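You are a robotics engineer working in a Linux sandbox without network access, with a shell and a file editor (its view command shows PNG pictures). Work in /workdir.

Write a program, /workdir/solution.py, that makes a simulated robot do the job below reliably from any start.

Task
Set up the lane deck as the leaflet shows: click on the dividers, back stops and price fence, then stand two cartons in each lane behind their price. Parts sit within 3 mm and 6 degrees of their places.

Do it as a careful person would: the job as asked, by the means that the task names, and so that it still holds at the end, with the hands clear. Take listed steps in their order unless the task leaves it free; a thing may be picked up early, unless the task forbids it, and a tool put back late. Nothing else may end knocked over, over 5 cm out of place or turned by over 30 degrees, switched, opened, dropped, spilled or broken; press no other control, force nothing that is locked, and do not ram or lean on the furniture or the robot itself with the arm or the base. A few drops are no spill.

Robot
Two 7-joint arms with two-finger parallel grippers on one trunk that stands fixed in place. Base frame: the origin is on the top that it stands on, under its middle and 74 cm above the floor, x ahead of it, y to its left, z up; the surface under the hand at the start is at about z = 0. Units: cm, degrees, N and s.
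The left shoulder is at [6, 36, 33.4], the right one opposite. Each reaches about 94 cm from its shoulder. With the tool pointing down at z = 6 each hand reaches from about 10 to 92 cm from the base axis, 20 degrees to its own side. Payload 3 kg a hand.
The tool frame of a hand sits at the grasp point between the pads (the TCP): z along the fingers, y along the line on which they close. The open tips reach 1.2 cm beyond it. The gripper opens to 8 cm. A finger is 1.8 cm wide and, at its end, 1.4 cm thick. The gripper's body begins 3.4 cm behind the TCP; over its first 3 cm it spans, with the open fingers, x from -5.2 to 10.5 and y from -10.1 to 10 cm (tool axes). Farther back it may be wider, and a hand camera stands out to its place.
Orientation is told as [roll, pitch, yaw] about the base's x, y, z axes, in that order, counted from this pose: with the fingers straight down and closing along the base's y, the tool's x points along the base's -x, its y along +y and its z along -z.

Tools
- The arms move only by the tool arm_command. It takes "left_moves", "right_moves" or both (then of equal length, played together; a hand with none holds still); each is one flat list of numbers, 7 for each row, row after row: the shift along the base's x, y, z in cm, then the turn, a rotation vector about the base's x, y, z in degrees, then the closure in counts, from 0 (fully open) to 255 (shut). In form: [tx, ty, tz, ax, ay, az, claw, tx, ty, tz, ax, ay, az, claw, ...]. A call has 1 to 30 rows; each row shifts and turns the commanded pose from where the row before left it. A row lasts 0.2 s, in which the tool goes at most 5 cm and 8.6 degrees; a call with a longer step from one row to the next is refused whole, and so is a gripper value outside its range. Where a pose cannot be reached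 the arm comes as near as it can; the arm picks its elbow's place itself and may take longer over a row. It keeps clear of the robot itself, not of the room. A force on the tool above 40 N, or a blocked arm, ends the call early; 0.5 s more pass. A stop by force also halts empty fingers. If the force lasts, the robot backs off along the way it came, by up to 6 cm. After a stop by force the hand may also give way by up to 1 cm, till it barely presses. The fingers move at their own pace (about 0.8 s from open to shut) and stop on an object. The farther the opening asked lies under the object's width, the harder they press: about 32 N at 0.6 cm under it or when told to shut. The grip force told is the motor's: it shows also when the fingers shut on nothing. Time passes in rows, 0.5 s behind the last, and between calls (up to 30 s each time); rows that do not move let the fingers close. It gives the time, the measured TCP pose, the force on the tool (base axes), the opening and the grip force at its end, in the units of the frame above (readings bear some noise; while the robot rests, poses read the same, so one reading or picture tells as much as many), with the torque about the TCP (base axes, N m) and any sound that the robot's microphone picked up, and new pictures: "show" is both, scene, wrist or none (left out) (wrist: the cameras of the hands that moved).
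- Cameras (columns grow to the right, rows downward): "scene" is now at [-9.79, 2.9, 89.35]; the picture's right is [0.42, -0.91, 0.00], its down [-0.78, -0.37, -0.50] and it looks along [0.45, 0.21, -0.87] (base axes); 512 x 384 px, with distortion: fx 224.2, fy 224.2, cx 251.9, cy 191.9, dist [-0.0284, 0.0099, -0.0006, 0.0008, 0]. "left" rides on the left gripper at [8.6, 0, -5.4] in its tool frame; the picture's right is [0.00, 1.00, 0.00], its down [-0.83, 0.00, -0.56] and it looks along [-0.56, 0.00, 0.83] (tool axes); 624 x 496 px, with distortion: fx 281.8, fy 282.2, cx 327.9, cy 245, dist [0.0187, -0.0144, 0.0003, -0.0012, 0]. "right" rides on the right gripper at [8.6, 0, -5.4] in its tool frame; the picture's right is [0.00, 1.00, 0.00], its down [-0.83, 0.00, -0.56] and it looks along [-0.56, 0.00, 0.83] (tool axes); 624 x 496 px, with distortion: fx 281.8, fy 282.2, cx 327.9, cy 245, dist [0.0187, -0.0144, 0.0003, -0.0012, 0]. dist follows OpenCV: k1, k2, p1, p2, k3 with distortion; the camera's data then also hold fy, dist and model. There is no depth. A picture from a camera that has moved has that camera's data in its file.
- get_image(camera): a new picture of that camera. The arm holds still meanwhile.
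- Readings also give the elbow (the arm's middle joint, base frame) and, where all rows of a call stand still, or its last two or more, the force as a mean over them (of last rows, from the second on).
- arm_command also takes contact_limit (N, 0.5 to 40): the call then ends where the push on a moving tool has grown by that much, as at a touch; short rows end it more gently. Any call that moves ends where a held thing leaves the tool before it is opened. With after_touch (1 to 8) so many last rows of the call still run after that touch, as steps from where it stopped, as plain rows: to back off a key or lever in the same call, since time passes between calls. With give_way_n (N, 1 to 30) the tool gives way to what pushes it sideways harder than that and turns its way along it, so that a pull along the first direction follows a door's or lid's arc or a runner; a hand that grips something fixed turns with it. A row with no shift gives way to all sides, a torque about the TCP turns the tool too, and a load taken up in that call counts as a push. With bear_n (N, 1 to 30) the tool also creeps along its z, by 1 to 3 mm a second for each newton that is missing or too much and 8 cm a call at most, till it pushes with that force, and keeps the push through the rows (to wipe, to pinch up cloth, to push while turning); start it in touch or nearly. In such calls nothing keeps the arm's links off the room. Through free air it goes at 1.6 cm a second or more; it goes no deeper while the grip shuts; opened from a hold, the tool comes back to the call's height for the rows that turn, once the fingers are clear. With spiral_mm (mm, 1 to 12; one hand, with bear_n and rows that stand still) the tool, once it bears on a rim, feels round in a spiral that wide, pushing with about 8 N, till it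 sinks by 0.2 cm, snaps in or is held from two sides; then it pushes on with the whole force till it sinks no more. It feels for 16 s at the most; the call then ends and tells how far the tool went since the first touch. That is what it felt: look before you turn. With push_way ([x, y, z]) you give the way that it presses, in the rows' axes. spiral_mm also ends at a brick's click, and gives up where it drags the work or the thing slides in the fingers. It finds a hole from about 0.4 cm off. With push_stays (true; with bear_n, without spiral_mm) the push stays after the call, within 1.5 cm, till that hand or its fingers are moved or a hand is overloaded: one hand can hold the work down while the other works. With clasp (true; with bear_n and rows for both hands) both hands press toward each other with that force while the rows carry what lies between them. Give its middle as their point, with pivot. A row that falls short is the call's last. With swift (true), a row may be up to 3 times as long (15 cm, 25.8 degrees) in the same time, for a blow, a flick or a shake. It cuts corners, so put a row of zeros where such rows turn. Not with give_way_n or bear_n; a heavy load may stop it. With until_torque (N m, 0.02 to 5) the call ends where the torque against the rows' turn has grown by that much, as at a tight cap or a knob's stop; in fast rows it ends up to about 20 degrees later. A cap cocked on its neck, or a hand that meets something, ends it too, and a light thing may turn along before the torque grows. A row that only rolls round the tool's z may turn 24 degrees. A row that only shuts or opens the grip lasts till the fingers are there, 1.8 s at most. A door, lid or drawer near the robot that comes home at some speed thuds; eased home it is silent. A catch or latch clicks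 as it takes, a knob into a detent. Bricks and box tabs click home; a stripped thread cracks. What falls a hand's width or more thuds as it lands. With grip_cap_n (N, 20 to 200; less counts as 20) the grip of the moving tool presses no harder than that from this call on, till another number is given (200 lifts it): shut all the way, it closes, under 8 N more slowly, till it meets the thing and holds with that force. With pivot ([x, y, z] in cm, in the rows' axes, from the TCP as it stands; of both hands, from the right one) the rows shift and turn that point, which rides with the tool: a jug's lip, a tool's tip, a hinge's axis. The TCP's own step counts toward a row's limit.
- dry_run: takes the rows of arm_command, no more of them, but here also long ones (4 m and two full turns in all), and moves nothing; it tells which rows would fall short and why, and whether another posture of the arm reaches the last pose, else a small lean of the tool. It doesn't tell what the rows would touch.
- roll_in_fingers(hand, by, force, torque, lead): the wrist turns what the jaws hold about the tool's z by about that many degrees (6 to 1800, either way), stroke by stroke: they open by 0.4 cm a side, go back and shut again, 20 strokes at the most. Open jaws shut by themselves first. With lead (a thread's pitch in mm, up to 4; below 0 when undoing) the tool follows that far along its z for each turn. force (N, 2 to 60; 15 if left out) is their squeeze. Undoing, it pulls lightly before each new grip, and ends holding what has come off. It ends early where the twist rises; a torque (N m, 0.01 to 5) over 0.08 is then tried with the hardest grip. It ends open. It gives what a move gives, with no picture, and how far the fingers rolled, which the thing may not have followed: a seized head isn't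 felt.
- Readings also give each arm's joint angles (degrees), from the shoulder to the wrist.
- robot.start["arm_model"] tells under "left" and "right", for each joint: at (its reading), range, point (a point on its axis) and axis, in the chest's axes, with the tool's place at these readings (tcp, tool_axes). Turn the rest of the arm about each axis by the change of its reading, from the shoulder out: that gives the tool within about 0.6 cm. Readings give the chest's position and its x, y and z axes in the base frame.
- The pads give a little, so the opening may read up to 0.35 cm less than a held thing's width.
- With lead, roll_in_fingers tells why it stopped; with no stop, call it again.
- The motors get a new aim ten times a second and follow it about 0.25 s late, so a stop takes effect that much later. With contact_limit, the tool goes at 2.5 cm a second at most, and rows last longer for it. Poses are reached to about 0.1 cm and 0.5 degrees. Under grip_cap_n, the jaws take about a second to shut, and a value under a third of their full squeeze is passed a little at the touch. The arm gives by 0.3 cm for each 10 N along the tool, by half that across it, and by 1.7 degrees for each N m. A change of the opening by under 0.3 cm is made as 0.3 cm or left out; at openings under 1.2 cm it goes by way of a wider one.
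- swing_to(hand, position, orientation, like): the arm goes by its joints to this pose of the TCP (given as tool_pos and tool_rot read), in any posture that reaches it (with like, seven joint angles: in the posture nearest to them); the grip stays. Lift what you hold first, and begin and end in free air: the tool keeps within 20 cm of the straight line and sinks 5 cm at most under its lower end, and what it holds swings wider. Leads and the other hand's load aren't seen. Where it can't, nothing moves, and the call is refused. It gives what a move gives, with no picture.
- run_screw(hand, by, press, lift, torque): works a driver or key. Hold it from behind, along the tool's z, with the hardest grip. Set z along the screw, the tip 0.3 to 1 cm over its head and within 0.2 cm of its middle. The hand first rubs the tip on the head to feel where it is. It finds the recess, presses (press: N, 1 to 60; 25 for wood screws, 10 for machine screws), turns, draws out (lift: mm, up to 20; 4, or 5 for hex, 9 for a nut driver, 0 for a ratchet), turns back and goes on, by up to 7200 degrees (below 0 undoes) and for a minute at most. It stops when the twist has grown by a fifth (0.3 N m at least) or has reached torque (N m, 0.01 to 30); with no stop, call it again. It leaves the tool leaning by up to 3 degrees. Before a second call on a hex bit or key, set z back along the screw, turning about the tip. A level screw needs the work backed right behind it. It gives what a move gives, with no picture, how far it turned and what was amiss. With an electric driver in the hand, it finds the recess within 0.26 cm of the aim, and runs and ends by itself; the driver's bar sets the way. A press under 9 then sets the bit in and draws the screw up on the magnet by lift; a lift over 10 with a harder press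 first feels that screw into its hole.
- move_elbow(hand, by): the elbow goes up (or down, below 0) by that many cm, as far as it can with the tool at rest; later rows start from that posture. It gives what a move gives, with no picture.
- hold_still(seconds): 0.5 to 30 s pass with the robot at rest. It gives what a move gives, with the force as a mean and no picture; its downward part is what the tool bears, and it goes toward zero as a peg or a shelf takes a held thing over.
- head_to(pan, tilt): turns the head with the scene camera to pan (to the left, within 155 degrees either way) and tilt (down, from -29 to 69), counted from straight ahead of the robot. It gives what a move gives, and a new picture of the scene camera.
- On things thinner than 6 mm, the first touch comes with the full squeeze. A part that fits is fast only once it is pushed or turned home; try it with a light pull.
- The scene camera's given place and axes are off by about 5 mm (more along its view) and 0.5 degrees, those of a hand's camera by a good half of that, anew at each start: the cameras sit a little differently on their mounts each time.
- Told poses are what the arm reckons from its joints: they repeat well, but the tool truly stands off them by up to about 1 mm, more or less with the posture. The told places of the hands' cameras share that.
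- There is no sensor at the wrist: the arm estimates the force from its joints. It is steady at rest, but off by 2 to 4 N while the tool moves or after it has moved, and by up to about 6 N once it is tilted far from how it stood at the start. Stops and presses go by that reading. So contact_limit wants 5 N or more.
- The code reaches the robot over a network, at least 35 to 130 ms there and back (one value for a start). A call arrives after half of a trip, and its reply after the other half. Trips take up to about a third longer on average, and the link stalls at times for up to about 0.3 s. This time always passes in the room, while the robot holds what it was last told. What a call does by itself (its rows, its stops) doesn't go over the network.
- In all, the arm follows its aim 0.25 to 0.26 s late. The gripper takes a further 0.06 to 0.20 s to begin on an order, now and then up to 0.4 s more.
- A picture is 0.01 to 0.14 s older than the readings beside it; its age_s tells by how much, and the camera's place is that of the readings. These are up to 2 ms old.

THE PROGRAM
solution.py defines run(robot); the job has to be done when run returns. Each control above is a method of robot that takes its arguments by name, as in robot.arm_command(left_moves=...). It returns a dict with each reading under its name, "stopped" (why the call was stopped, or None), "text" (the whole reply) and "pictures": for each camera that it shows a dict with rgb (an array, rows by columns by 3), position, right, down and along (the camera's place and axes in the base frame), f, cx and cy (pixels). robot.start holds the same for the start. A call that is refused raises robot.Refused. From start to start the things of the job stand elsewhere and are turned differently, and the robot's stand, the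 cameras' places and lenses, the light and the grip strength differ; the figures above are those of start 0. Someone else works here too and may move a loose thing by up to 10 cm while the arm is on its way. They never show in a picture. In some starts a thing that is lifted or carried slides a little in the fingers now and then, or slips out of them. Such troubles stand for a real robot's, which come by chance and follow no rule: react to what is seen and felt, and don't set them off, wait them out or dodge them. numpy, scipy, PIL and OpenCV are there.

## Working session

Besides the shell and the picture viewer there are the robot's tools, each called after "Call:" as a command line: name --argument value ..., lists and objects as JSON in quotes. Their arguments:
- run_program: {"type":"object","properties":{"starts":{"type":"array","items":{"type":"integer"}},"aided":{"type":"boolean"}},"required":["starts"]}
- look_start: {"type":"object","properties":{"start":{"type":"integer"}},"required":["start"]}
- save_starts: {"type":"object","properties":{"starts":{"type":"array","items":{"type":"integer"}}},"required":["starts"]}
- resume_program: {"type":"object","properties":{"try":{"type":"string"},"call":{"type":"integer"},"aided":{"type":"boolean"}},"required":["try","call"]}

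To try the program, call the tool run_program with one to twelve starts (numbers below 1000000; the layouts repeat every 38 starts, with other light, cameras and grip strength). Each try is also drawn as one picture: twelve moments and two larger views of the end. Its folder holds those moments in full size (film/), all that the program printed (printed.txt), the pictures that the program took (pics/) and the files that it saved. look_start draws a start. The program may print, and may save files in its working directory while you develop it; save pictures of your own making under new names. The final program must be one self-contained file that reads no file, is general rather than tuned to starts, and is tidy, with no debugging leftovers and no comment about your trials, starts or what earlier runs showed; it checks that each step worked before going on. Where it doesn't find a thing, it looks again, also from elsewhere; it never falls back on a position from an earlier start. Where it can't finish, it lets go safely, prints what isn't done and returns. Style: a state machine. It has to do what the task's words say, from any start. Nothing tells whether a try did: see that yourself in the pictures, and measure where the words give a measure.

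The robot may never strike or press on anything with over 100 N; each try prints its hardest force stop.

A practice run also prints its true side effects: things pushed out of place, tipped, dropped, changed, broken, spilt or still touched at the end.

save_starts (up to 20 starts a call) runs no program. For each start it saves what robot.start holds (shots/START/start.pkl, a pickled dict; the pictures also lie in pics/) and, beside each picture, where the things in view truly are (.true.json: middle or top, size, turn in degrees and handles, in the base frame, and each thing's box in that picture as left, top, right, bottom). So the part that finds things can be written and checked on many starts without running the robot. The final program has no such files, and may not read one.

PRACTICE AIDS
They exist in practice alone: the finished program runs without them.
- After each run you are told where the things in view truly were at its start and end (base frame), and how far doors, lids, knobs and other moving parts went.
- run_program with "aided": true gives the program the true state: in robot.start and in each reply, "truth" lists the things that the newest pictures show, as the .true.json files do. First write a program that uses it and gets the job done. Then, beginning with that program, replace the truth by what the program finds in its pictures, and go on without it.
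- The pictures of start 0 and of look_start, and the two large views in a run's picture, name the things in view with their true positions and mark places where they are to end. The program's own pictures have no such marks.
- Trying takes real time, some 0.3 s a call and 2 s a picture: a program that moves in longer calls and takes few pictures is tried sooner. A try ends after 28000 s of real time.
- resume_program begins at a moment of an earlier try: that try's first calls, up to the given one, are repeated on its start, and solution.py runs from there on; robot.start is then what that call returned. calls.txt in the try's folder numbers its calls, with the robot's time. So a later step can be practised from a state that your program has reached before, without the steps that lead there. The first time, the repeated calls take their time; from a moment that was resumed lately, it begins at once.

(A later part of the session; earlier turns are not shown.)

```bash
cd /workdir; cat src/c_sight.py
```

```text
# ---------------------------------------------------------------------------------------- seeing the parts

RED, PURPLE, TEAL, ORANGE, PALE, DARK, YELLOW, GROUND, DECK_BLUE = range(9)
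# How each colour shows beside the table's: its share, and the means, spreads and correlations of its three tones.
PAINTS = [
    (RED, 0.42, (-0.77, -0.748, -0.429), (0.32, 0.448, 0.245), (0.69, 0.62, 0.94)),
    (RED, 0.18, (-0.27, -0.617, -0.587), (0.33, 0.391, 0.278), (0.89, 0.85, 0.98)),
    (PURPLE, 0.36, (-0.46, 0.346, -0.423), (0.42, 0.106, 0.174), (-0.10, 0.58, -0.78)),
    (PURPLE, 0.14, (-0.66, 0.543, -0.724), (0.35, 0.099, 0.174), (0.08, -0.25, -0.78)),
    (PURPLE, 0.11, (-0.38, 0.121, -0.102), (0.24, 0.058, 0.075), (0.11, -0.12, -0.59)),
    (TEAL, 0.43, (-0.77, 0.733, 0.257), (0.35, 0.400, 0.159), (-0.38, -0.43, 0.96)),
    (TEAL, 0.17, (-0.18, 1.120, 0.363), (0.25, 0.444, 0.200), (-0.77, -0.78, 0.98)),
    (ORANGE, 0.41, (-0.63, -1.389, 0.116), (0.34, 0.388, 0.126), (0.40, 0.25, -0.69)),
    (ORANGE, 0.19, (-0.19, -0.246, -0.052), (0.44, 0.278, 0.035), (0.11, -0.63, -0.21)),
    (PALE, 1.41, (-0.02, 0.169, -0.029), (0.20, 0.037, 0.013), (0.03, -0.40, -0.42)),
    (PALE, 0.09, (-0.57, 0.176, -0.014), (0.30, 0.080, 0.020), (-0.24, -0.36, -0.08)),
    (DARK, 0.58, (-1.67, 0.061, 0.010), (0.38, 0.066, 0.024), (-0.23, 0.03, -0.45)),
    (DARK, 0.29, (-1.31, 0.261, -0.030), (0.38, 0.057, 0.020), (0.03, -0.10, -0.38)),
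    (DARK, 0.13, (-2.13, 0.175, -0.008), (0.39, 0.120, 0.048), (0.22, -0.06, -0.18)),
    (YELLOW, 0.40, (-0.39, -1.442, 0.746), (0.29, 0.592, 0.291), (0.55, -0.54, -0.98)),
    (GROUND, 2.79, (0.02, 0.013, -0.007), (0.16, 0.025, 0.012), (0.42, -0.39, -0.50)),
    (GROUND, 0.18, (-0.54, -0.052, 0.018), (0.26, 0.041, 0.019), (0.35, -0.50, -0.46)),
    (GROUND, 0.03, (-0.96, -0.065, 0.011), (0.43, 0.097, 0.025), (0.33, -0.44, -0.19)),
    (DECK_BLUE, 1.22, (-0.38, 0.475, -0.011), (0.19, 0.088, 0.019), (-0.58, -0.52, 0.46)),
    (DECK_BLUE, 0.97, (-0.25, 0.367, -0.027), (0.40, 0.105, 0.019), (-0.85, -0.69, 0.63)),
    (DECK_BLUE, 0.31, (-1.12, 0.312, 0.008), (0.33, 0.186, 0.028), (0.28, -0.19, -0.59))]
ON_TABLE = np.array([1.0, 1.0, 0.002, 0.02, 0.02, 10.0])
ANYHOW = np.array([1.0, 1.0, 1.0, 15.0, 15.0, 15.0])


def ramp(values, none, full):
    return np.clip((values - none) / (full - none), 0, 1)


def table_colour(views, deck):
    """The colour that the table has for one camera, taken round the deck."""
    points = moved(deck, grid(np.r_[-16:-10, 9:18], np.arange(-20, 20), [0]).reshape(-1, 3))
    return np.median(np.concatenate([sample(view.rgb, pixels)[sample(view.free, pixels) > 0.9]
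                                     for view in views for pixels in [view.project(points)]]), axis=0)


def tones(image):
    """Lightness, blue against red, and green against both."""
    red, green, blue = cv2.split(np.log(image))
    return cv2.merge([np.log(image.mean(-1)), blue - red, green - (red + blue) / 2])


def classify(view, table, deck):
    """Gives the view its maps of the tones, relative to the table, and of the colour classes."""
    relative = np.float32(view.rgb / table)
    view.tones, smooth = tones(blur(relative, 0.6) + 0.15), tones(blur(relative, 0.8) + 0.04)
    odds = np.zeros((9, *view.free.shape), np.float32)
    for colour, share, mean, spread, (a, b, c) in PAINTS:
        whiten = inverse(np.linalg.cholesky(np.array([[1, a, b], [a, 1, c], [b, c, 1]]) * np.outer(spread, spread)))
        distance = cv2.transform(cv2.transform(smooth, np.c_[whiten, -whiten @ mean]) ** 2, np.ones((1, 3)))
        odds[colour] += share * np.linalg.det(whiten) * np.exp(-np.minimum(distance, 80) / 2)
    on_deck = np.zeros_like(view.free)
    view.fill(on_deck, moved(deck @ DECK_BOX, CUBE), 1)
    odds[GROUND] = odds[GROUND] * (1 - 0.95 * cv2.erode(on_deck, np.ones((7, 7))))
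    odds[GROUND] += odds[DECK_BLUE] * (0.05 + 0.95 * cv2.dilate(on_deck, np.ones((7, 7))))
    classes = odds[:DECK_BLUE] / (odds[:DECK_BLUE].sum(0) + 0.003) * ramp(np.float32(view.rgb.max(-1)), 254, 248)
    # Print on a carton counts as the colour round it. Blur widens strong colours by a pixel, and narrows dark ones.
    classes[:PALE] = [cv2.erode(cv2.dilate(blur(one, 0.7), np.ones((5, 5))), np.ones((7, 7))) for one in classes[:PALE]]
    classes[PALE:] *= 1 - classes[:PALE].max(0)
    dark = cv2.dilate(classes[DARK], np.ones((3, 3))) * (1 - classes[:PALE].max(0))
    classes[PALE:] *= np.minimum(1, (1 - dark) / (1.001 - classes[DARK]))
    classes[DARK] = dark
    view.classes = cv2.merge(list(np.uint8(255 * classes.clip(0, 1))))


class Kind:
    """What parts of one sort look like and how they may lie."""

    def __init__(self, name, shape, colour, tips, reversible, count):
        self.name, self.shape, self.colour, self.reversible, self.count = name, shape, colour, reversible, count
        self.rests = [self.resting(spin(*tip)) for tip in [(0, 0, 0), *tips]]
        self.paint = np.full(len(shape.faces), colour)
        self.rounding = 0.055 if colour < PALE else 0.03 if colour == DARK else 0.0
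        self.own = np.float32(np.arange(8) == colour)
        if colour < PALE:
            self.own[PALE] = 0.6
        if colour == YELLOW:
            self.own[:PALE] = 0.6
            _, y, z = shape.faces[:, 0].T
            for lane, middle in enumerate(LANE_Y):
                self.paint[(shape.faces[:, 1, 0] < -0.9) & (np.abs(y - middle) < 3.3) & (np.abs(z - 1.7) < 1.2)] = lane
        self.shows = np.float32(self.own > 0)

    def resting(self, tip):
        """The pose, with this turn, in which the part lies on the level 0 with its middle over the origin."""
        return shift(*-moved(tip, self.shape.middle)[:2], -moved(tip, self.shape.corners)[:, 2].min()) @ tip

    def twins(self, frame):
        """The poses that look and serve the same as this one."""
        return [frame, frame @ spin(z=180)] if self.reversible else [frame]

    def laid_down(self, frame):
        """The pose at rest on the table that is nearest to this one."""
        rests = [twin for rest in self.rests for twin in self.twins(rest)]
        rest = max(rests, key=lambda rest: rest[2, :3] @ frame[2, :3])
        turn = frame[:3, :3] @ rest[:3, :3].T
        yaw = math.degrees(math.atan2(turn[1, 0] - turn[0, 1], turn[0, 0] + turn[1, 1]))
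        return shift(*moved(frame, self.shape.middle)[:2]) @ spin(z=yaw) @ rest


DIVIDER = Kind('divider', DIVIDER_SHAPE, PALE, [(102, 0, 0)], True, 5)
STOP = Kind('back stop', STOP_SHAPE, DARK, [(0, -90, 0), (90, 0, 0), (-90, 0, 0), (0, 115, 0)], False, 4)
FENCE = Kind('price fence', FENCE_SHAPE, YELLOW, [(0, -90, 0), (0, 117, 0)], False, 1)
CARTONS = [Kind(f'{name} carton', shape, lane, [(0, 90, 0), (90, 0, 0), (180, 0, 0)], True, 2)
           for lane, ((name, _, _), shape) in enumerate(zip(LANES, CARTON_SHAPES))]
KINDS = [*CARTONS, STOP, FENCE, DIVIDER]
LEAFLET = Kind('leaflet', Shape(prism([(0, 0), (19.3, 0), (9.65, 26.5)], 21)), PALE, [], False, 1)
LEAFLET.shape.boxes = np.array([spin(y=20) @ box(-0.35, 9, -21.6, 21.6, -3, 28.8), box(9, 20, -21.6, 21.6, 0, 27)])
LEAFLET.shows[:] = 1
DECK = Kind('deck', Shape(moved(DECK_BOX, CUBE)), GROUND, [], False, 1)
ARM_FOOT = Kind("arm's foot", Shape(block(-16, 8.3, 9, 14)), PALE, [], False, 2)
HEAD_POLE = Kind("head's pole", Shape(block(-6, 6, 6, 2), block(-3.5, 3.5, 3.5, 85)), DARK, [], False, 1)


class Thing:
    """One part, with its pose and, once it has been put there, its place."""

    def __init__(self, kind, frame):
        self.kind, self.frame, self.place = kind, frame, None

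    @property
    def middle(self):
        return moved(self.frame, self.kind.shape.middle)

    @property
    def boxes(self):
        return self.frame @ self.kind.shape.boxes

    @property
    def lowest(self):
        return moved(self.frame, self.kind.shape.corners)[:, 2].min()

    @property
    def upright(self):
        return self.frame[2, 2] > 0.9995

    def is_at(self, frame, distance, angle):
        return any(np.less(apart(twin, frame), (distance, angle)).all() for twin in self.kind.twins(self.frame))

    def overlaps(self, others, share=0.04):
        """Whether more than this share of the thing would lie inside one of the others."""
        inner = moved(self.frame, self.kind.shape.faces[:, 0] - 0.12 * self.kind.shape.faces[:, 1])
        return any((other.kind.shape.depth(moved(inverse(other.frame), inner)) > 0).mean() > share for other in others
                   if np.linalg.norm(self.middle - other.middle) < self.kind.shape.radius + other.kind.shape.radius)


def in_sight(view, points, things):
    """Which of the points the view shows, hidden by neither the hand nor the things."""
    seen = sample(view.free, view.project(points)) > 0.9
    rays = points - view.eye
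    for thing in things:
        offset = thing.middle - view.eye
        near = seen & (np.linalg.norm(np.cross(unit(rays), offset), axis=1) < thing.kind.shape.radius)
        if near.any():
            seen[near] = thing.kind.shape.hit(thing.frame, view.eye, rays[near]) > 0.998
    return seen


def visible_edges(thing, view, others):
    """Points on the thing's edges that the view shows, the normals there in the picture, and which are outline."""
    edges = thing.kind.shape.edges @ thing.frame[:3, :3].T
    edges[:, 0] += thing.frame[:3, 3]
    facing = ((view.eye - edges[:, :1]) * edges[:, 2:]).sum(-1) > 0
    keep = facing.any(1)
    keep[keep] = in_sight(view, edges[keep, 0], [thing, *others])
    points, along, first, second = edges[keep].transpose(1, 0, 2)
    pixels = view.project(points)
    normals = unit(view.project(points + 0.05 * along) - pixels)[:, ::-1] * (1, -1)
    normals *= np.where(((view.project(points + 0.05 * (first + second)) - pixels) * normals).sum(1) < 0, -1, 1)[:, None]
    outline = np.isinf(thing.kind.shape.hit(thing.frame, view.eye, view.rays(pixels + 1.2 * normals)))
    return points - thing.kind.rounding * (first + second), normals, outline & ~facing[keep].all(1)


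def match_edges(thing, view, others, reach, fine):
    """Looks across each edge for the change of colour class or, if fine, of colour."""
    points, normals, outline = visible_edges(thing, view, others)
    if not fine:
        points, normals = points[outline], normals[outline]
    pixels = view.project(points)
    span = max(2.0, reach * view.focal[0] / np.linalg.norm(thing.middle - view.eye))
    offsets = np.arange(-math.ceil(span) - 2, math.ceil(span) + 2.1, 0.5)
    across = pixels[:, None] + offsets[:, None] * normals[:, None]
    if fine:
        sideways = 1.2 * normals[:, None, ::-1] * (1, -1)
        tones = sum(sample(view.tones, across + side * sideways) for side in (-1, 0, 1)) / 3
        change = np.linalg.norm(tones[:, 2:] - tones[:, :-2], axis=-1) / 0.05
    else:
        own = view.colours(across) @ thing.kind.own
        change = (own[:, :-2] - own[:, 2:]) / 0.2
    change *= sample(view.free, across[:, 1:-1]) > 0.9
    before, peak, after = change[:, :-2], change[:, 1:-1], change[:, 2:]
    offsets = offsets[2:-2]
    liked = np.sqrt(np.maximum(peak, 0)) * ((peak > before) & (peak >= after)) * np.exp(-(offsets / span) ** 2)
    at = np.arange(len(points)), liked.argmax(1)
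    exact = offsets[at[1]] + 0.25 * (after - before)[at] / np.maximum((2 * peak - before - after)[at], 1e-6)
    weights = ramp(peak[at], 0.3, 1.5) * (liked[at] > 0)
    return points, normals, np.clip(exact, -span - 1, span + 1), weights, span


def refine(thing, views, others, spread=ON_TABLE, basis=None, stages=((0.6, 0), (0.4, 0), (0.25, 0), (0.15, 1), (0.1, 1), (0.1, 1))):
    """The thing moved so that its edges fall on those in the views; spread is its freedom in the basis' axes."""
    basis = shift(*thing.middle) if basis is None else basis
    start, step = inverse(basis) @ thing.frame, np.zeros(6)
    fitted = Thing(thing.kind, thing.frame)
    for reach, fine in stages:
        slopes, misses, weights, scales = [], [], [], []
        for view in views:
            points, normals, offsets, weight, span = match_edges(fitted, view, others, reach, fine)
            local = moved(inverse(basis), points)
            slopes.append(np.transpose([((view.project(moved(basis @ nudge(small), local)) - view.project(points))
                                         * normals).sum(1) * 100 for small in np.eye(6) / 100]))
            misses.append(offsets)
            weights.append(weight)
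            scales.append(np.full(len(weight), 0.6 if fine else span / 3))
        slopes, misses, weights, scales = map(np.concatenate, (slopes, misses, weights, scales))
        change = np.zeros(6)
        for loosened in (3, 2, 1, 1):
            trust = weights / (1 + ((misses - slopes @ change) / scales / loosened) ** 2) / (3 * scales) ** 2
            change = np.linalg.solve(slopes.T * trust @ slopes + np.diag(spread ** -2), slopes.T * trust @ misses - step / spread ** 2)
        step += change
        fitted.frame = basis @ nudge(step) @ start
    return fitted


def agreement(thing, views, others):
    """How well the views bear the thing out (1 at best), and how much of it they show (1: a whole view)."""
    kind, total, shown = thing.kind, 0.0, 0.0
    alike = [other for other in others if other.kind.colour == kind.colour]
    points, normals = moved(thing.frame, kind.shape.faces[:, 0]), kind.shape.faces[:, 1] @ thing.frame[:3, :3].T
    for view in views:
        area = (unit(view.eye - points) * normals).sum(1)
        seen = area > 0
        seen[seen] = in_sight(view, points[seen], [thing, *others])
        if seen.sum() < 10:
            continue
        classes = view.colours(view.project(points[seen]))
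        colour = classes[np.arange(len(classes)), kind.paint[seen]] + classes[:, PALE] * (0.6 if kind.colour != PALE and kind.colour != DARK else 0)
        inside = np.average(np.minimum(colour, 1) - classes[:, GROUND], weights=area[seen])
        rim, outward, outline = visible_edges(thing, view, others)
        outline[outline] = in_sight(view, view.eye + 2 * (rim[outline] - view.eye), alike)
        pixels, outward = view.project(rim[outline]), 2 * outward[outline]
        drop = (view.colours(pixels - outward) - view.colours(pixels + outward)) @ kind.own
        share = area[seen].sum() / area[area > 0].sum()
        total += share * (inside + (ramp(drop, 0.1, 0.5).mean() if len(drop) else 0)) / 2
        shown += share
    return total / max(shown, 1e-6), shown


def best_views(thing, views, count=5):
    """The nearest views that have the thing in them."""
    corners = moved(thing.frame, thing.kind.shape.corners)
    worth = [sample(view.free, view.project(corners)).mean() ** 2 / np.linalg.norm(view.eye - thing.middle) for view in views]
    return [views[at] for at in np.argsort(worth)[::-1][:count] if worth[at] > 0]


def relocate(thing, views, others):
    """The thing where the views bear it out best, at or a little beside its pose, and how well they do."""
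    best, worth = thing, -np.inf
    for aside, ahead in ((0, 0), (0, 1.2), (0, -1.2), (1.2, 0), (-1.2, 0), (0, 2.4), (0, -2.4), (2.4, 0), (-2.4, 0)):
        way = unit(thing.frame[:3, np.abs(thing.frame[2, :3]).argmin()] * (1, 1, 0))
        seen = refine(Thing(thing.kind, shift(*ahead * way + aside * np.cross(Z, way)) @ thing.frame), views, others)
        score = agreement(seen, views, others)[0]
        if score > worth + 0.04:
            best, worth = seen, score
        if worth > 0.88:
            break
    return best, worth


def render(view, things):
    """For each pixel, the depth at which it meets one of the things, and the colours that it may then have."""
    depth, expected = np.full(view.free.shape, 999, np.float32), np.zeros((*view.free.shape, 8), np.float32)
    for thing in things:
        outline = np.zeros_like(depth)
        view.fill(outline, moved(thing.frame, thing.kind.shape.corners), 1)
        rows, columns = np.nonzero(outline)
        hits = thing.kind.shape.hit(thing.frame, view.eye, view.rays(np.c_[columns, rows]))
        nearer = hits < depth[rows, columns]
        depth[rows[nearer], columns[nearer]], expected[rows[nearer], columns[nearer]] = hits[nearer], thing.kind.shows
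    expected[..., GROUND] = 1
    return cv2.erode(depth, np.ones((3, 3))), cv2.dilate(expected, np.ones((5, 5)))


class Volume:
    """For each cell over a piece of the table, the colours that the views give it: new ones, and those of what is behind."""

    CELL, HEIGHT = 0.4, 12

    def __init__(self, views, deck, low, high, known):
        self.frame = deck @ shift(*low, self.CELL / 2)
        counts = np.int32(np.r_[np.subtract(high, low), self.HEIGHT] / self.CELL)
        self.new, self.behind = np.zeros((2, *counts, 8), np.uint16)
        for view in views:
            depth, expected = render(view, known)
            maps = [np.uint8(view.classes * view.free[..., None] * share) for share in (1 - expected, expected)]
            for layer in range(counts[2]):
                cells = moved(self.frame, grid(*map(np.arange, counts[:2]), [layer])[:, :, 0] * self.CELL)
                pixels = view.project(cells)
                pixels[(cells - view.eye) @ view.frame[:3, 2] > sample(depth, pixels)] = -9
                for total, colours in zip((self.new, self.behind), maps):
                    total[:, :, layer] += sample(colours, pixels)

    def filled(self, kind, colours):
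        """How well each cell fits a part of the kind: 1 where all views give it these colours, down to -2."""
        against = np.einsum('...c,c', self.behind, 1 - kind.shows, dtype=np.float32)
        return (np.einsum('...c,c', self.new, colours, dtype=np.float32) - 2 * against) / (self.new.sum(-1, np.float32) + against + 128)


class Search:
    """Finds the parts of one kind, beyond the known things, in a volume."""

    def __init__(self, kind, volume, views, known):
        self.kind, self.volume, self.views, self.known = kind, volume, views, known
        self.cells = np.argwhere(volume.filled(kind, np.float32(np.arange(8) == kind.colour)) > 0.2)
        self.pad = math.ceil((kind.shape.radius + 1) / volume.CELL) + 4
        self.fill = np.pad(volume.filled(kind, kind.own), ((self.pad,) * 2, (self.pad,) * 2, (1, 12)))
        self.fill[..., 0] = -1
        self.strides = np.array(self.fill.strides) // self.fill.itemsize
        faces = kind.shape.faces[np.linspace(0, len(kind.shape.faces) - 1, 70).astype(int)]
        self.probes = np.array([faces[:, 0] + depth * faces[:, 1] for depth in (-0.12, 0.9)]).reshape(-1, 3)

    def indices(self, frames):
        """Where in the flattened volume the probes fall, for poses in the volume's frame."""
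        cells = np.round((self.probes @ frames[..., :3, :3].swapaxes(-1, -2) + frames[..., None, :3, 3]) / self.volume.CELL)
        return np.clip(np.int32(cells) + (self.pad, self.pad, 1), 0, np.subtract(self.fill.shape, 1)) @ self.strides

    def score(self, indices):
        """How well a pose fills cells of the part's colour and leaves those round it free."""
        inner, outer = np.split(self.fill.ravel()[indices], 2, axis=-1)
        return inner.mean(-1) - 0.8 * np.maximum(outer, 0).mean(-1)

    def rest_poses(self, level):
        """The best poses at rest on a level, as (score, pose in the volume's frame)."""
        columns = np.zeros(self.volume.new.shape[:2], np.uint8)
        columns[tuple(self.cells[:, :2].T)] = 1
        columns, found = np.argwhere(cv2.dilate(columns, np.ones((7, 7)))), []
        for rest in self.kind.rests[:3 if self.kind in CARTONS else None]:
            half_turn = self.kind in CARTONS or self.kind.reversible and rest[2, 2] > 0.5
            for yaw in np.arange(0, 180 if half_turn else 360, min(10, 28 / self.kind.shape.radius)):
                frame = shift(z=level - self.volume.CELL / 2) @ spin(z=yaw) @ rest
                scores = self.score((columns @ self.strides[:2])[:, None] + self.indices(frame))
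                for _ in range(self.kind.count + 1):
                    at = scores.argmax()
                    found.append((scores[at], shift(*columns[at] * self.volume.CELL) @ frame))
                    scores[np.abs(columns - columns[at]).max(1) < 5] = -9
        return sorted(found, key=lambda guess: -guess[0])

    def tumbled_poses(self):
        """The best poses at any tilt, reached by small steps from level and from random ones."""
        random, shape = np.random.default_rng(0), self.kind.shape
        frames = np.tile(np.eye(4), (6000, 1, 1))
        frames[:, :3, :3] = Rotation.from_quat(random.normal(size=(len(frames), 4))).as_matrix()
        frames[:, :3, 3] = random.choice(self.cells, len(frames)) * self.volume.CELL - frames[:, :3, :3] @ shape.middle
        frames = np.array([*frames[np.argsort(-self.score(self.indices(frames)))[:120]],
                           *(frame for level in (0, 1.4, 3, 5.4) for _, frame in self.rest_poses(level)[:20])])
        squares = shape.faces[:, 0].var(0)
        for stride in np.geomspace(1, 0.15, 14):
            steps = np.tile(np.eye(4), (len(frames), 20, 1, 1))
            turns = random.normal(size=(len(frames) * 19, 3)) * 0.6 * stride / np.sqrt(squares.sum() - squares)
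            steps[:, 1:, :3, :3] = Rotation.from_rotvec(turns).as_matrix().reshape(-1, 19, 3, 3)
            steps[:, 1:, :3, 3] = random.normal(size=(len(frames), 19, 3)) * 0.6 * stride
            tried = (frames @ shift(*shape.middle))[:, None] @ steps @ shift(*-shape.middle)
            scores = self.score(self.indices(tried))
            frames = tried[np.arange(len(frames)), scores.argmax(1)]
        return sorted(zip(scores.max(1), frames), key=lambda guess: -guess[0])

    def fits(self, poses, count, spread):
        """So many different ones of the poses fitted to the views, as (agreement, thing)."""
        guesses = []
        for score, frame in poses:
            guess = Thing(self.kind, self.volume.frame @ frame)
            if score < 0.05 or len(guesses) == count:
                break
            if not any(guess.is_at(frame, 1.5, 25) for other in guesses for frame in (other.frame, upended(other).frame)) \
                    and not guess.overlaps(self.known, 0.2):
                guesses.append(guess)
        return [self.fit(guess, spread) for guess in guesses]

    def fit(self, guess, spread):
        near = best_views(guess, self.views)
        guess = refine(guess, near, self.known, spread)
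        score, shown = agreement(guess, near, self.known)
        return score * min(1.0, shown / 0.6), guess

    def best(self, fits, wanted, least):
        """The best of the fits that leave room for each other."""
        found = []
        for score, guess in sorted(fits, key=lambda fit: -fit[0]):
            if len(found) < wanted and score > least and not guess.overlaps(self.known + found):
                found.append(guess)
        return [right_way_up(thing, self.views, self.known + [other for other in found if other is not thing]) for thing in found]

    def find(self, wanted, likely=()):
        """Up to so many parts: in likely poses, at rest on the table or, failing that, anyhow."""
        if not len(self.cells):
            return []
        level = self.fits(self.rest_poses(0), 4 * wanted + 6, ON_TABLE)
        level += [self.fit(Thing(self.kind, frame), ON_TABLE) for frame in likely]
        sure = self.best(level, wanted, 0.8)
        if len(sure) == wanted:
            return sure
        tilted = [self.fit(guess, ANYHOW) for score, guess in level if score > 0.4]
        tilted += self.fits(self.tumbled_poses(), 4 * wanted + 10, ANYHOW)
        propped = []
        for score, guess in tilted:
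            laid = self.kind.laid_down(guess.frame)
            if guess.is_at(laid, 0.4, 8) and not any(other.is_at(laid, 0.4, 4) for _, other in level):
                level.append(self.fit(Thing(self.kind, laid), ON_TABLE))
            if guess.lowest > -0.25 and not guess.is_at(laid, 0.3, 4):
                propped.append((score - (0.06 if self.supported(guess) else 0.35), guess))
        return self.best(level + propped, wanted, 0.45)

    def supported(self, thing):
        bearers = [other.boxes for other in self.known if other.kind not in (ARM_FOOT, HEAD_POLE)]
        return thing.lowest < 0.3 or clearance([thing.boxes], np.concatenate(bearers))[0] < 0.3


def upended(thing):
    """A carton with its ends exchanged; any other part as it is."""
    middle = shift(*thing.kind.shape.middle)
    return Thing(thing.kind, thing.frame @ middle @ spin(x=180) @ inverse(middle)) if thing.kind in CARTONS else thing


def right_way_up(thing, views, others):
    """The thing, or the same upended if the bar codes, which lie low on a carton's narrow sides, say so."""
    if thing.kind not in CARTONS:
        return thing
    thing = max(thing, upended(thing), key=lambda one: one.frame[2, 2])
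    votes = 0.0
    for view, side in itertools.product(views, (1, -1)):
        patches = grid((-0.8, 0, 0.8), [side * (CARTON_WIDTH / 2 + 0.01)], np.array((0.3, 0.5, 1.5, 1.7)) * thing.kind.shape.middle[2])
        points = moved(thing.frame, patches.reshape(-1, 3))
        facing = side * unit(view.eye - points.mean(0)) @ thing.frame[:3, 1]
        if facing > 0.25 and in_sight(view, points, others).all():
            chroma = np.linalg.norm(sample(view.tones, view.project(points))[:, 1:] - (0.08, 0), axis=1).reshape(3, 2, 2).mean((0, 2))
            votes += facing * (chroma[1] - chroma[0]) / chroma.sum()
    return upended(thing) if votes < -0.3 * thing.frame[2, 2] else thing


def find_leaflet(views, deck):
    """The pose of the middle of the leaflet's front foot: a pale strip with bare table before and beside it."""
    cell = 0.5
    points = grid(np.arange(10, 42, cell), np.arange(-46, 46, cell), [0])[:, :, 0]
    ground = [sample(view.classes[..., GROUND] * view.free / 255, view.project(moved(deck, points))) for view in views]
    covered = 1 - np.sort(ground, axis=0)[-2]
    patch = grid(np.arange(-9, 9.1, cell), np.arange(-26, 26.1, cell), [0])[:, :, 0]
    best, found = 0.5, None
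    for yaw in range(-20, 21):
        x, y, _ = moved(spin(z=-yaw), patch).transpose(2, 0, 1)
        strip, around = (x > 0) & (np.abs(y) < 21), (np.abs(x) < 2.5) & (np.abs(y) < 23.5)
        weights = (strip & around) / (strip & around).sum() - (~strip & around) / (~strip & around).sum()
        match = cv2.matchTemplate(covered, np.float32(weights), cv2.TM_CCORR)
        at = np.unravel_index(match.argmax(), match.shape)
        if match[at] > best:
            best, found = match[at], deck @ shift(*points[at[0] + len(x) // 2, at[1] + x.shape[1] // 2]) @ spin(z=yaw)
    return found


def find_clutter(views, deck, things):
    """Boxes over what stands to the right of the parts: the room through which no view shows the table."""
    xs, ys = np.arange(-28, 40, 4), np.arange(-46, -70, -1)
    points = moved(deck, grid(np.arange(-30, 38), ys, [7])[:, :, 0])
    ground, seen = np.zeros((2,) + points.shape[:2], bool)
    for view in views:
        shown = in_sight(view, points.reshape(-1, 3), things).reshape(seen.shape)
        ground |= shown & (view.colours(view.project(points))[..., GROUND] > 0.6)
        seen |= shown
    filled = cv2.erode(np.uint8(seen & ~ground), np.ones((2, 2))).reshape(len(xs), 4, -1).any(1)
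    filled[:, -1] = True
    return [deck @ box(x - 2, x + 2, -130, ys[row.argmax()] + 1, 0, 28 if x > 12 else 20) for x, row in zip(xs, filled)]


def deck_offset(view, deck, things):
    """The small shift that brings the deck to where this view shows its free studs."""
    clear = np.all([in_sight(view, moved(deck, STUDS + corner), things) for corner in CUBE * (0.6, 0.6, 0.3) + (0, 0, 0.4)], axis=0)
    studs, pixels = find_studs(view, deck, STUDS[clear], 0.3)
    if len(studs) < 3:
        return np.eye(4)
    points = moved(deck, studs)
    pivot = shift(*points.mean(0))

    def offset(step):
        return pivot @ nudge(step) @ inverse(pivot)

    def errors(step):
        return np.r_[(view.project(moved(offset(step), points)) - pixels).ravel(), step * (4, 4, 4, 8, 8, 6)]

    return offset(least_squares(errors, np.zeros(6), loss='soft_l1', f_scale=0.5).x)
```

View /workdir/runs/019_start5/film.png

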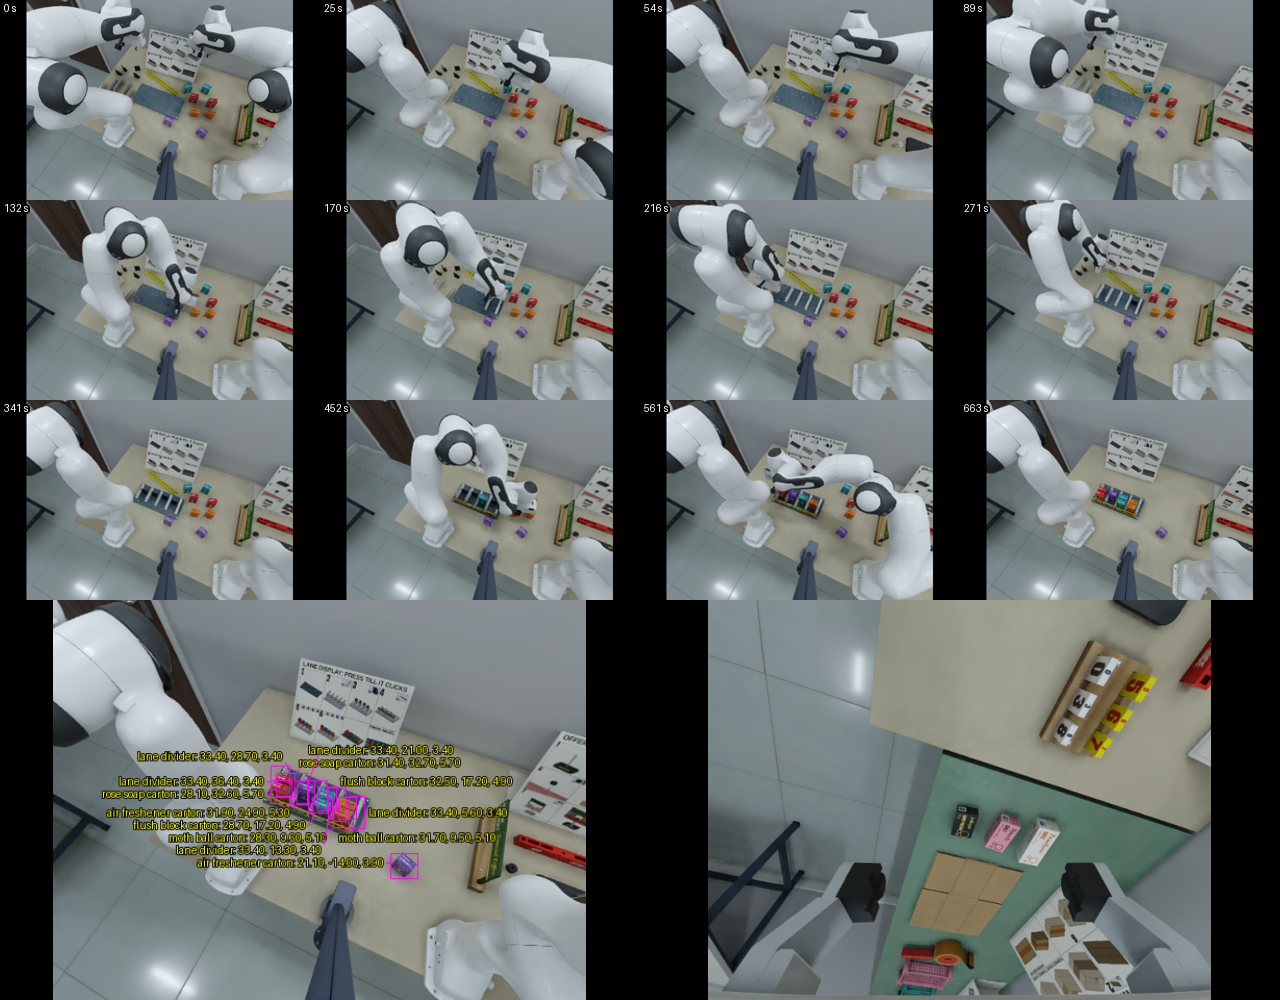

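```bash
cd /workdir; sed -n 690,712p runs/019_start5/notes.txt | cut -c1-220; grep -n "PLAN" runs/019_start5/notes.txt | cut -c1-200; cat dev/logs.py dev/mock.py; cat tmp/p2.py
```

```text
STATE grip
  #429 arm_c right rows=1 t=629.1 [44.01, -14.42, 7.15] [-0.1, -15.2, -163.2] F [1.3, -1.9, 0.5] w 5.49 e 59.82 q [-16, 24, 42, 138, -21, 41, -154]
  #430 picture 80 right
    TRUTH grip rose soap carton off(tool) [-0.09  0.01 -0.03] tilt 0 yaw -73.0 mine 106.8 
STATE carry
  #431 arm_c right rows=26 t=635.4 [28.25, 32.63, 18.2] [-0.4, -15.3, -179.9] F [1.5, -0.9, -1.9] w 5.49 e 48.21 q [40, 52, 42, 76, -19, 67, -101]
  #432 move_ right rows=0 t=636.7 [28.21, 32.67, 18.24] [-0.4, -15.2, -179.9] F [1.6, -0.3, -0.7] w 5.49 e 50.3 q [54, 45, 20, 76, 0, 66, -111]
STATE aim
  #433 picture 81 right
    TRUTH aim rose soap carton off(tool) [-0.    0.04 -0.06] tilt 0 yaw -90.0 mine 90.0 
  AIM rose soap carton slide [0. 0. 0. 0. 0. 0.] deck [0. 0. 0. 0. 0. 0.]
STATE stand
  #434 arm_c right rows=1 t=637.6 [28.27, 32.58, 18.41] [-0.5, -15.2, -179.9] F [1.4, -0.5, -0.5] w 5.49 e 50.5 q [54, 45, 20, 77, 0, 66, -111]
  #435 arm_c right rows=18 t=642.2 [28.37, 32.56, 9.74] [-0.4, -15.1, -179.9] F [1.4, -1.6, -0.4] w 5.49 e 45.89 q [48, 55, 29, 77, -11, 59, -107]
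  #436 arm_c right rows=5 t=643.7 [28.19, 32.6, 8.58] [-0.4, -15.1, -179.9] F [1.7, -1.0, 0.0] w 5.49 e 45.31 q [48, 56, 29, 77, -11, 58, -107]
STATE release
  #437 arm_c right rows=1 t=644.7 [28.21, 32.59, 8.45] [-0.4, -15.1, -179.9] F [2.0, -0.7, 0.3] w 6.17 e 45.2 q [48, 56, 29, 77, -12, 58, -107]
  #438 arm_c right rows=4 t=646.4 [28.19, 32.54, 13.54] [-0.4, -15.1, -179.9] F [0.7, -0.8, 0.2] w 6.17 e 47.11 q [43, 53, 36, 77, -16, 62, -103]
STATE choose
PRINT no way to set the front air freshener carton
  #440 arm_c right rows=30 t=659.2 [41.85, -48.45, 33.28] [-0.2, -5.9, 26.1] F [0.4, -1.0, -0.8] w 7.98 e 64.4 q [-30, -33, 9, 151, 11, 58, -54]
  #441 arm_c right rows=15 t=662.8 [11.97, -89.96, 39.42] [-0.1, 0.0, -70.4] F [1.6, -0.8, 0.3] w 7.98 e 65.39 q [-70, -3, -14, 113, -1, 70, -13]
PRINT not done: front air freshener carton
60:  PLAN Move left divider [31.93 47.89  2.  ] -> divider 5 [33.39  5.69  1.4 ] grip [0.  0.  3.1] 0.3 z [-0.26  0.   -0.97] cost 2.2 cpu 4.6
92:  PLAN Move left divider [22.55 64.92  2.  ] -> divider 4 [33.39 13.39  1.4 ] grip [0.  0.  3.1] 0.3 z [-0.26  0.   -0.97] cost 0.5 cpu 5.3
122:  PLAN Move left divider [31.87 55.03  2.  ] -> divider 3 [33.39 21.09  1.4 ] grip [0.  0.  3.6] 0.3 z [-0.26  0.   -0.97] cost 2.7 cpu 2.9
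154:  PLAN Move left divider [29.74 58.72  2.  ] -> divider 2 [33.4  28.79  1.4 ] grip [0.  0.  3.1] 0.3 z [-0.26  0.   -0.97] cost 1.8 cpu 2.5
184:  PLAN Move left divider [26.46 43.19  2.  ] -> divider 1 [33.4  36.49  1.4 ] grip [0.  0.  3.1] 0.3 z [-0.5   0.   -0.87] cost 3.9 cpu 0.6
238:  PLAN Move left back stop [45.47 45.58  2.8 ] -> back stop 4 [34.69  9.54  1.4 ] grip [-1.1  0.   5. ] 0.4 z [ 0.  0. -1.] cost 0.0 cpu 2.9
268:  PLAN Move left back stop [52.5  48.98  2.8 ] -> back stop 3 [35.89 17.24  1.4 ] grip [-1.1  0.   5. ] 0.4 z [ 0.    0.26 -0.97] cost 0.5 cpu 2.4
297:  PLAN Move left back stop [42.16 60.58  2.8 ] -> back stop 2 [35.09 24.94  1.4 ] grip [-1.1  0.   5. ] 0.4 z [ 0.    0.26 -0.97] cost 2.2 cpu 1.5
325:  PLAN Move left back stop [47.77 58.65  2.8 ] -> back stop 1 [34.3  32.64  1.4 ] grip [-1.1  0.   5.8] 4.2 z [-0.5   0.   -0.87] cost 5.9 cpu 0.7
381:  PLAN Move right price fence [47.63 25.37  1.7 ] -> price fence [25.79 21.09  1.4 ] grip [-0.65  1.6   3.4 ] 0.3 z [ 0.    0.26 -0.97] cost 5.0 cpu 1.6
451:  PLAN Move left flush block carton [48.96  4.64  3.5 ] -> rear flush block carton [32.53 17.24  1.4 ] grip [0.  0.  6.3] 5.5 z [-0.26  0.   -0.97] cost 1.1 cpu 2.4
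480:  PLAN Move left moth ball carton [32.32 -5.96  3.7 ] -> rear moth ball carton [31.62  9.54  1.4 ] grip [0.  0.  7.2] 5.5 z [ 0.  0. -1.] cost 2.5 cpu 1.6
513:  PLAN Move right air freshener carton [19.37  7.99  3.9 ] -> rear air freshener carton [31.93 24.94  1.4 ] grip [0.  0.  7.6] 5.5 z [ 0.  0. -1.] cost 1.8 cpu 4.3
545:  PLAN Move right rose soap carton [42.44 -1.88  4.25] -> rear rose soap carton [31.33 32.64  1.4 ] grip [0.  0.  8.3] 5.5 z [ 0.  0. -1.] cost 1.8 cpu 2.3
626:  PLAN Move right flush block carton [54.   -8.17  3.5 ] -> front flush block carton [28.66 17.24  1.4 ] grip [0.  0.  5.7] 5.5 z [ 0.  0. -1.] cost 1.0 cpu 1.6
653:  PLAN Move right moth ball carton [ 35.45 -15.56   3.7 ] -> front moth ball carton [28.36  9.54  1.4 ] grip [0.  0.  7.2] 5.5 z [ 0.  0. -1.] cost 2.7 cpu 0.6
681:  PLAN Move right rose soap carton [ 43.92 -14.43   4.25] -> front rose soap carton [28.26 32.64  1.4 ] grip [0.  0.  7.2] 5.5 z [ 0.26  0.   -0.97] cost 0.9 cpu 9.6
from dev.common import *
load_src(globals(),['a_geometry','b_deck','c_shapes','c_sight','d_arm'])
KK={k.name:k for k in [*KINDS,LEAFLET,DECK,ARM_FOOT,HEAD_POLE]}
TN={'lane divider':DIVIDER,'back stop':STOP,'price fence':FENCE,**{k.name:k for k in CARTONS}}
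PAL=np.array([(255,0,0),(160,0,255),(0,200,200),(255,140,0),(255,255,255),(0,90,0),(255,255,0),(70,70,110)],np.float32)
def load(run):
    return L(glob.glob('/workdir/runs/%s/log.pkl'%run)[0])
def view_of(e,mount=None,table=None,deck=None):
    p=dict(e['pic']); p['rgb']=cv2.imdecode(p['rgb'],1)
    v=View(p,e['mount'] if mount is None else mount,e['tool']@hand_boxes(e['opening'])[:7] if e['name']!='scene' else ())
    t=e['table'] if table is None else table
    if t is not None: classify(v,t,e['deck'] if deck is None else deck)
    return v
def things_of(e): return [Thing(KK[n],f) for n,f,_ in e['things']]
def truth(e):
    t=e.get('truth') or []
    return t.get('things',[]) if isinstance(t,dict) else t
def draw(v,things,s=1,others=()):
    im=np.uint8(cv2.resize(v.rgb,None,fx=s,fy=s,interpolation=cv2.INTER_CUBIC).clip(0,255)).copy()
    for t in things:
        p,n,o=visible_edges(t,v,[x for x in list(things)+list(others) if x is not t])
        for u,k in zip((v.project(p)+.5)*s-.5,o): cv2.circle(im,tuple(np.int32(np.round(u*16))),8,(0,255,0) if k else (255,0,255),-1,cv2.LINE_AA,4)
    return im
def cls(v): return v.classes@PAL/255
from dev.common import *
load_src(globals(),['a_geometry','b_deck','c_shapes','c_sight','d_arm','e_plan','f_job'])
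KK={k.name:k for k in [*KINDS,LEAFLET,DECK,ARM_FOOT,HEAD_POLE]}
class Mock:
    class Refused(Exception): pass
    def __init__(s,start=0):
        s.start=L('/workdir/shots/%d/start.pkl'%start); s.rows=0
    def put(s,arm,tool,seed=None):
        q=arm.chain.solve([tool],seed)[0][0]; n=arm.name
        return {n+'_tool_pos':tool[:3,3].tolist(),n+'_tool_rot':Rotation.from_matrix((tool@TOOL_DOWN)[:3,:3]).as_euler('xyz',degrees=True).tolist(),n+'_joint angles':q.tolist(),'stopped':None,'text':''}
    def arm_command(s,**kw):
        arm=s.job.arms['right_moves' in kw]; rows=np.reshape(kw[arm.name+'_moves'],(-1,7)); t=arm.aim
        for r in rows: t=pose(t[:3,3]+r[:3],(spin(*r[3:6])@t)[:3,:3])
        s.rows+=len(rows)
        return {**s.put(arm,t),arm.name+'_gripper_width':8*(1-rows[-1,6]/255)}
    def dry_run(s,**kw): return {'text':'every row is in reach'}
    def swing_to(s,**kw): return {}
def job_of(deck,things,start=0):
    r=Mock(start); j=Job(r); r.job=j; j.room=Room(j.arms,deck); j.steps=leaflet_steps(deck); P={p.name:p for s in j.steps for p in s}
    for n,f,pl in things:
        t=Thing(KK[n],f); t.place=P.get(pl)
        if t.kind in KINDS: j.room.things.append(t)
        elif t.kind is LEAFLET: j.room.fixtures.append(t)
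    j.room.clutter=[deck@box(-30,39,-130,-52,0,20)]
    for a in j.arms: j.readings.update(r.put(a,a.rest)); a.aim=a.tool
    return j
# offline planning for fallen parts
from dev.mock import *
t0=time.time(); print({k.name:(len(TOP_GRIPS[k]),len(ALL_GRIPS[k])) for k in KINDS})
e=L('runs/018_start7/log.pkl')[21]; deck=e['deck']
for kind in (DIVIDER,STOP,FENCE,CARTONS[0],CARTONS[2]):
  for rest in kind.rests[1:]:
    for yaw in ((0,100) if kind is not FENCE else (0,180)):
        j=job_of(deck,[x for x in e['things'] if x[0]=='leaflet' or 'carton' in x[0] and kind not in CARTONS]); r=j.room
        t=Thing(kind,deck@(shift(0,30) if kind is not FENCE else shift(12,10))@spin(z=yaw)@rest); r.things.append(t); t0=time.time()
        m=next((m for m in r.shifts(t) if j.feasible(m)),None)
        print(kind.name,rest[2,:3],yaw,m and (type(m).__name__,m.arm.name,'%.1f'%m.cost,m.grip.tool[:3,3],m.grip.width,'take z',m.grasp[:3,2],'put z',(m.goal@m.hold)[:3,2],m.goal[:3,3]),'%.1f s'%(time.time()-t0),flush=True)
```

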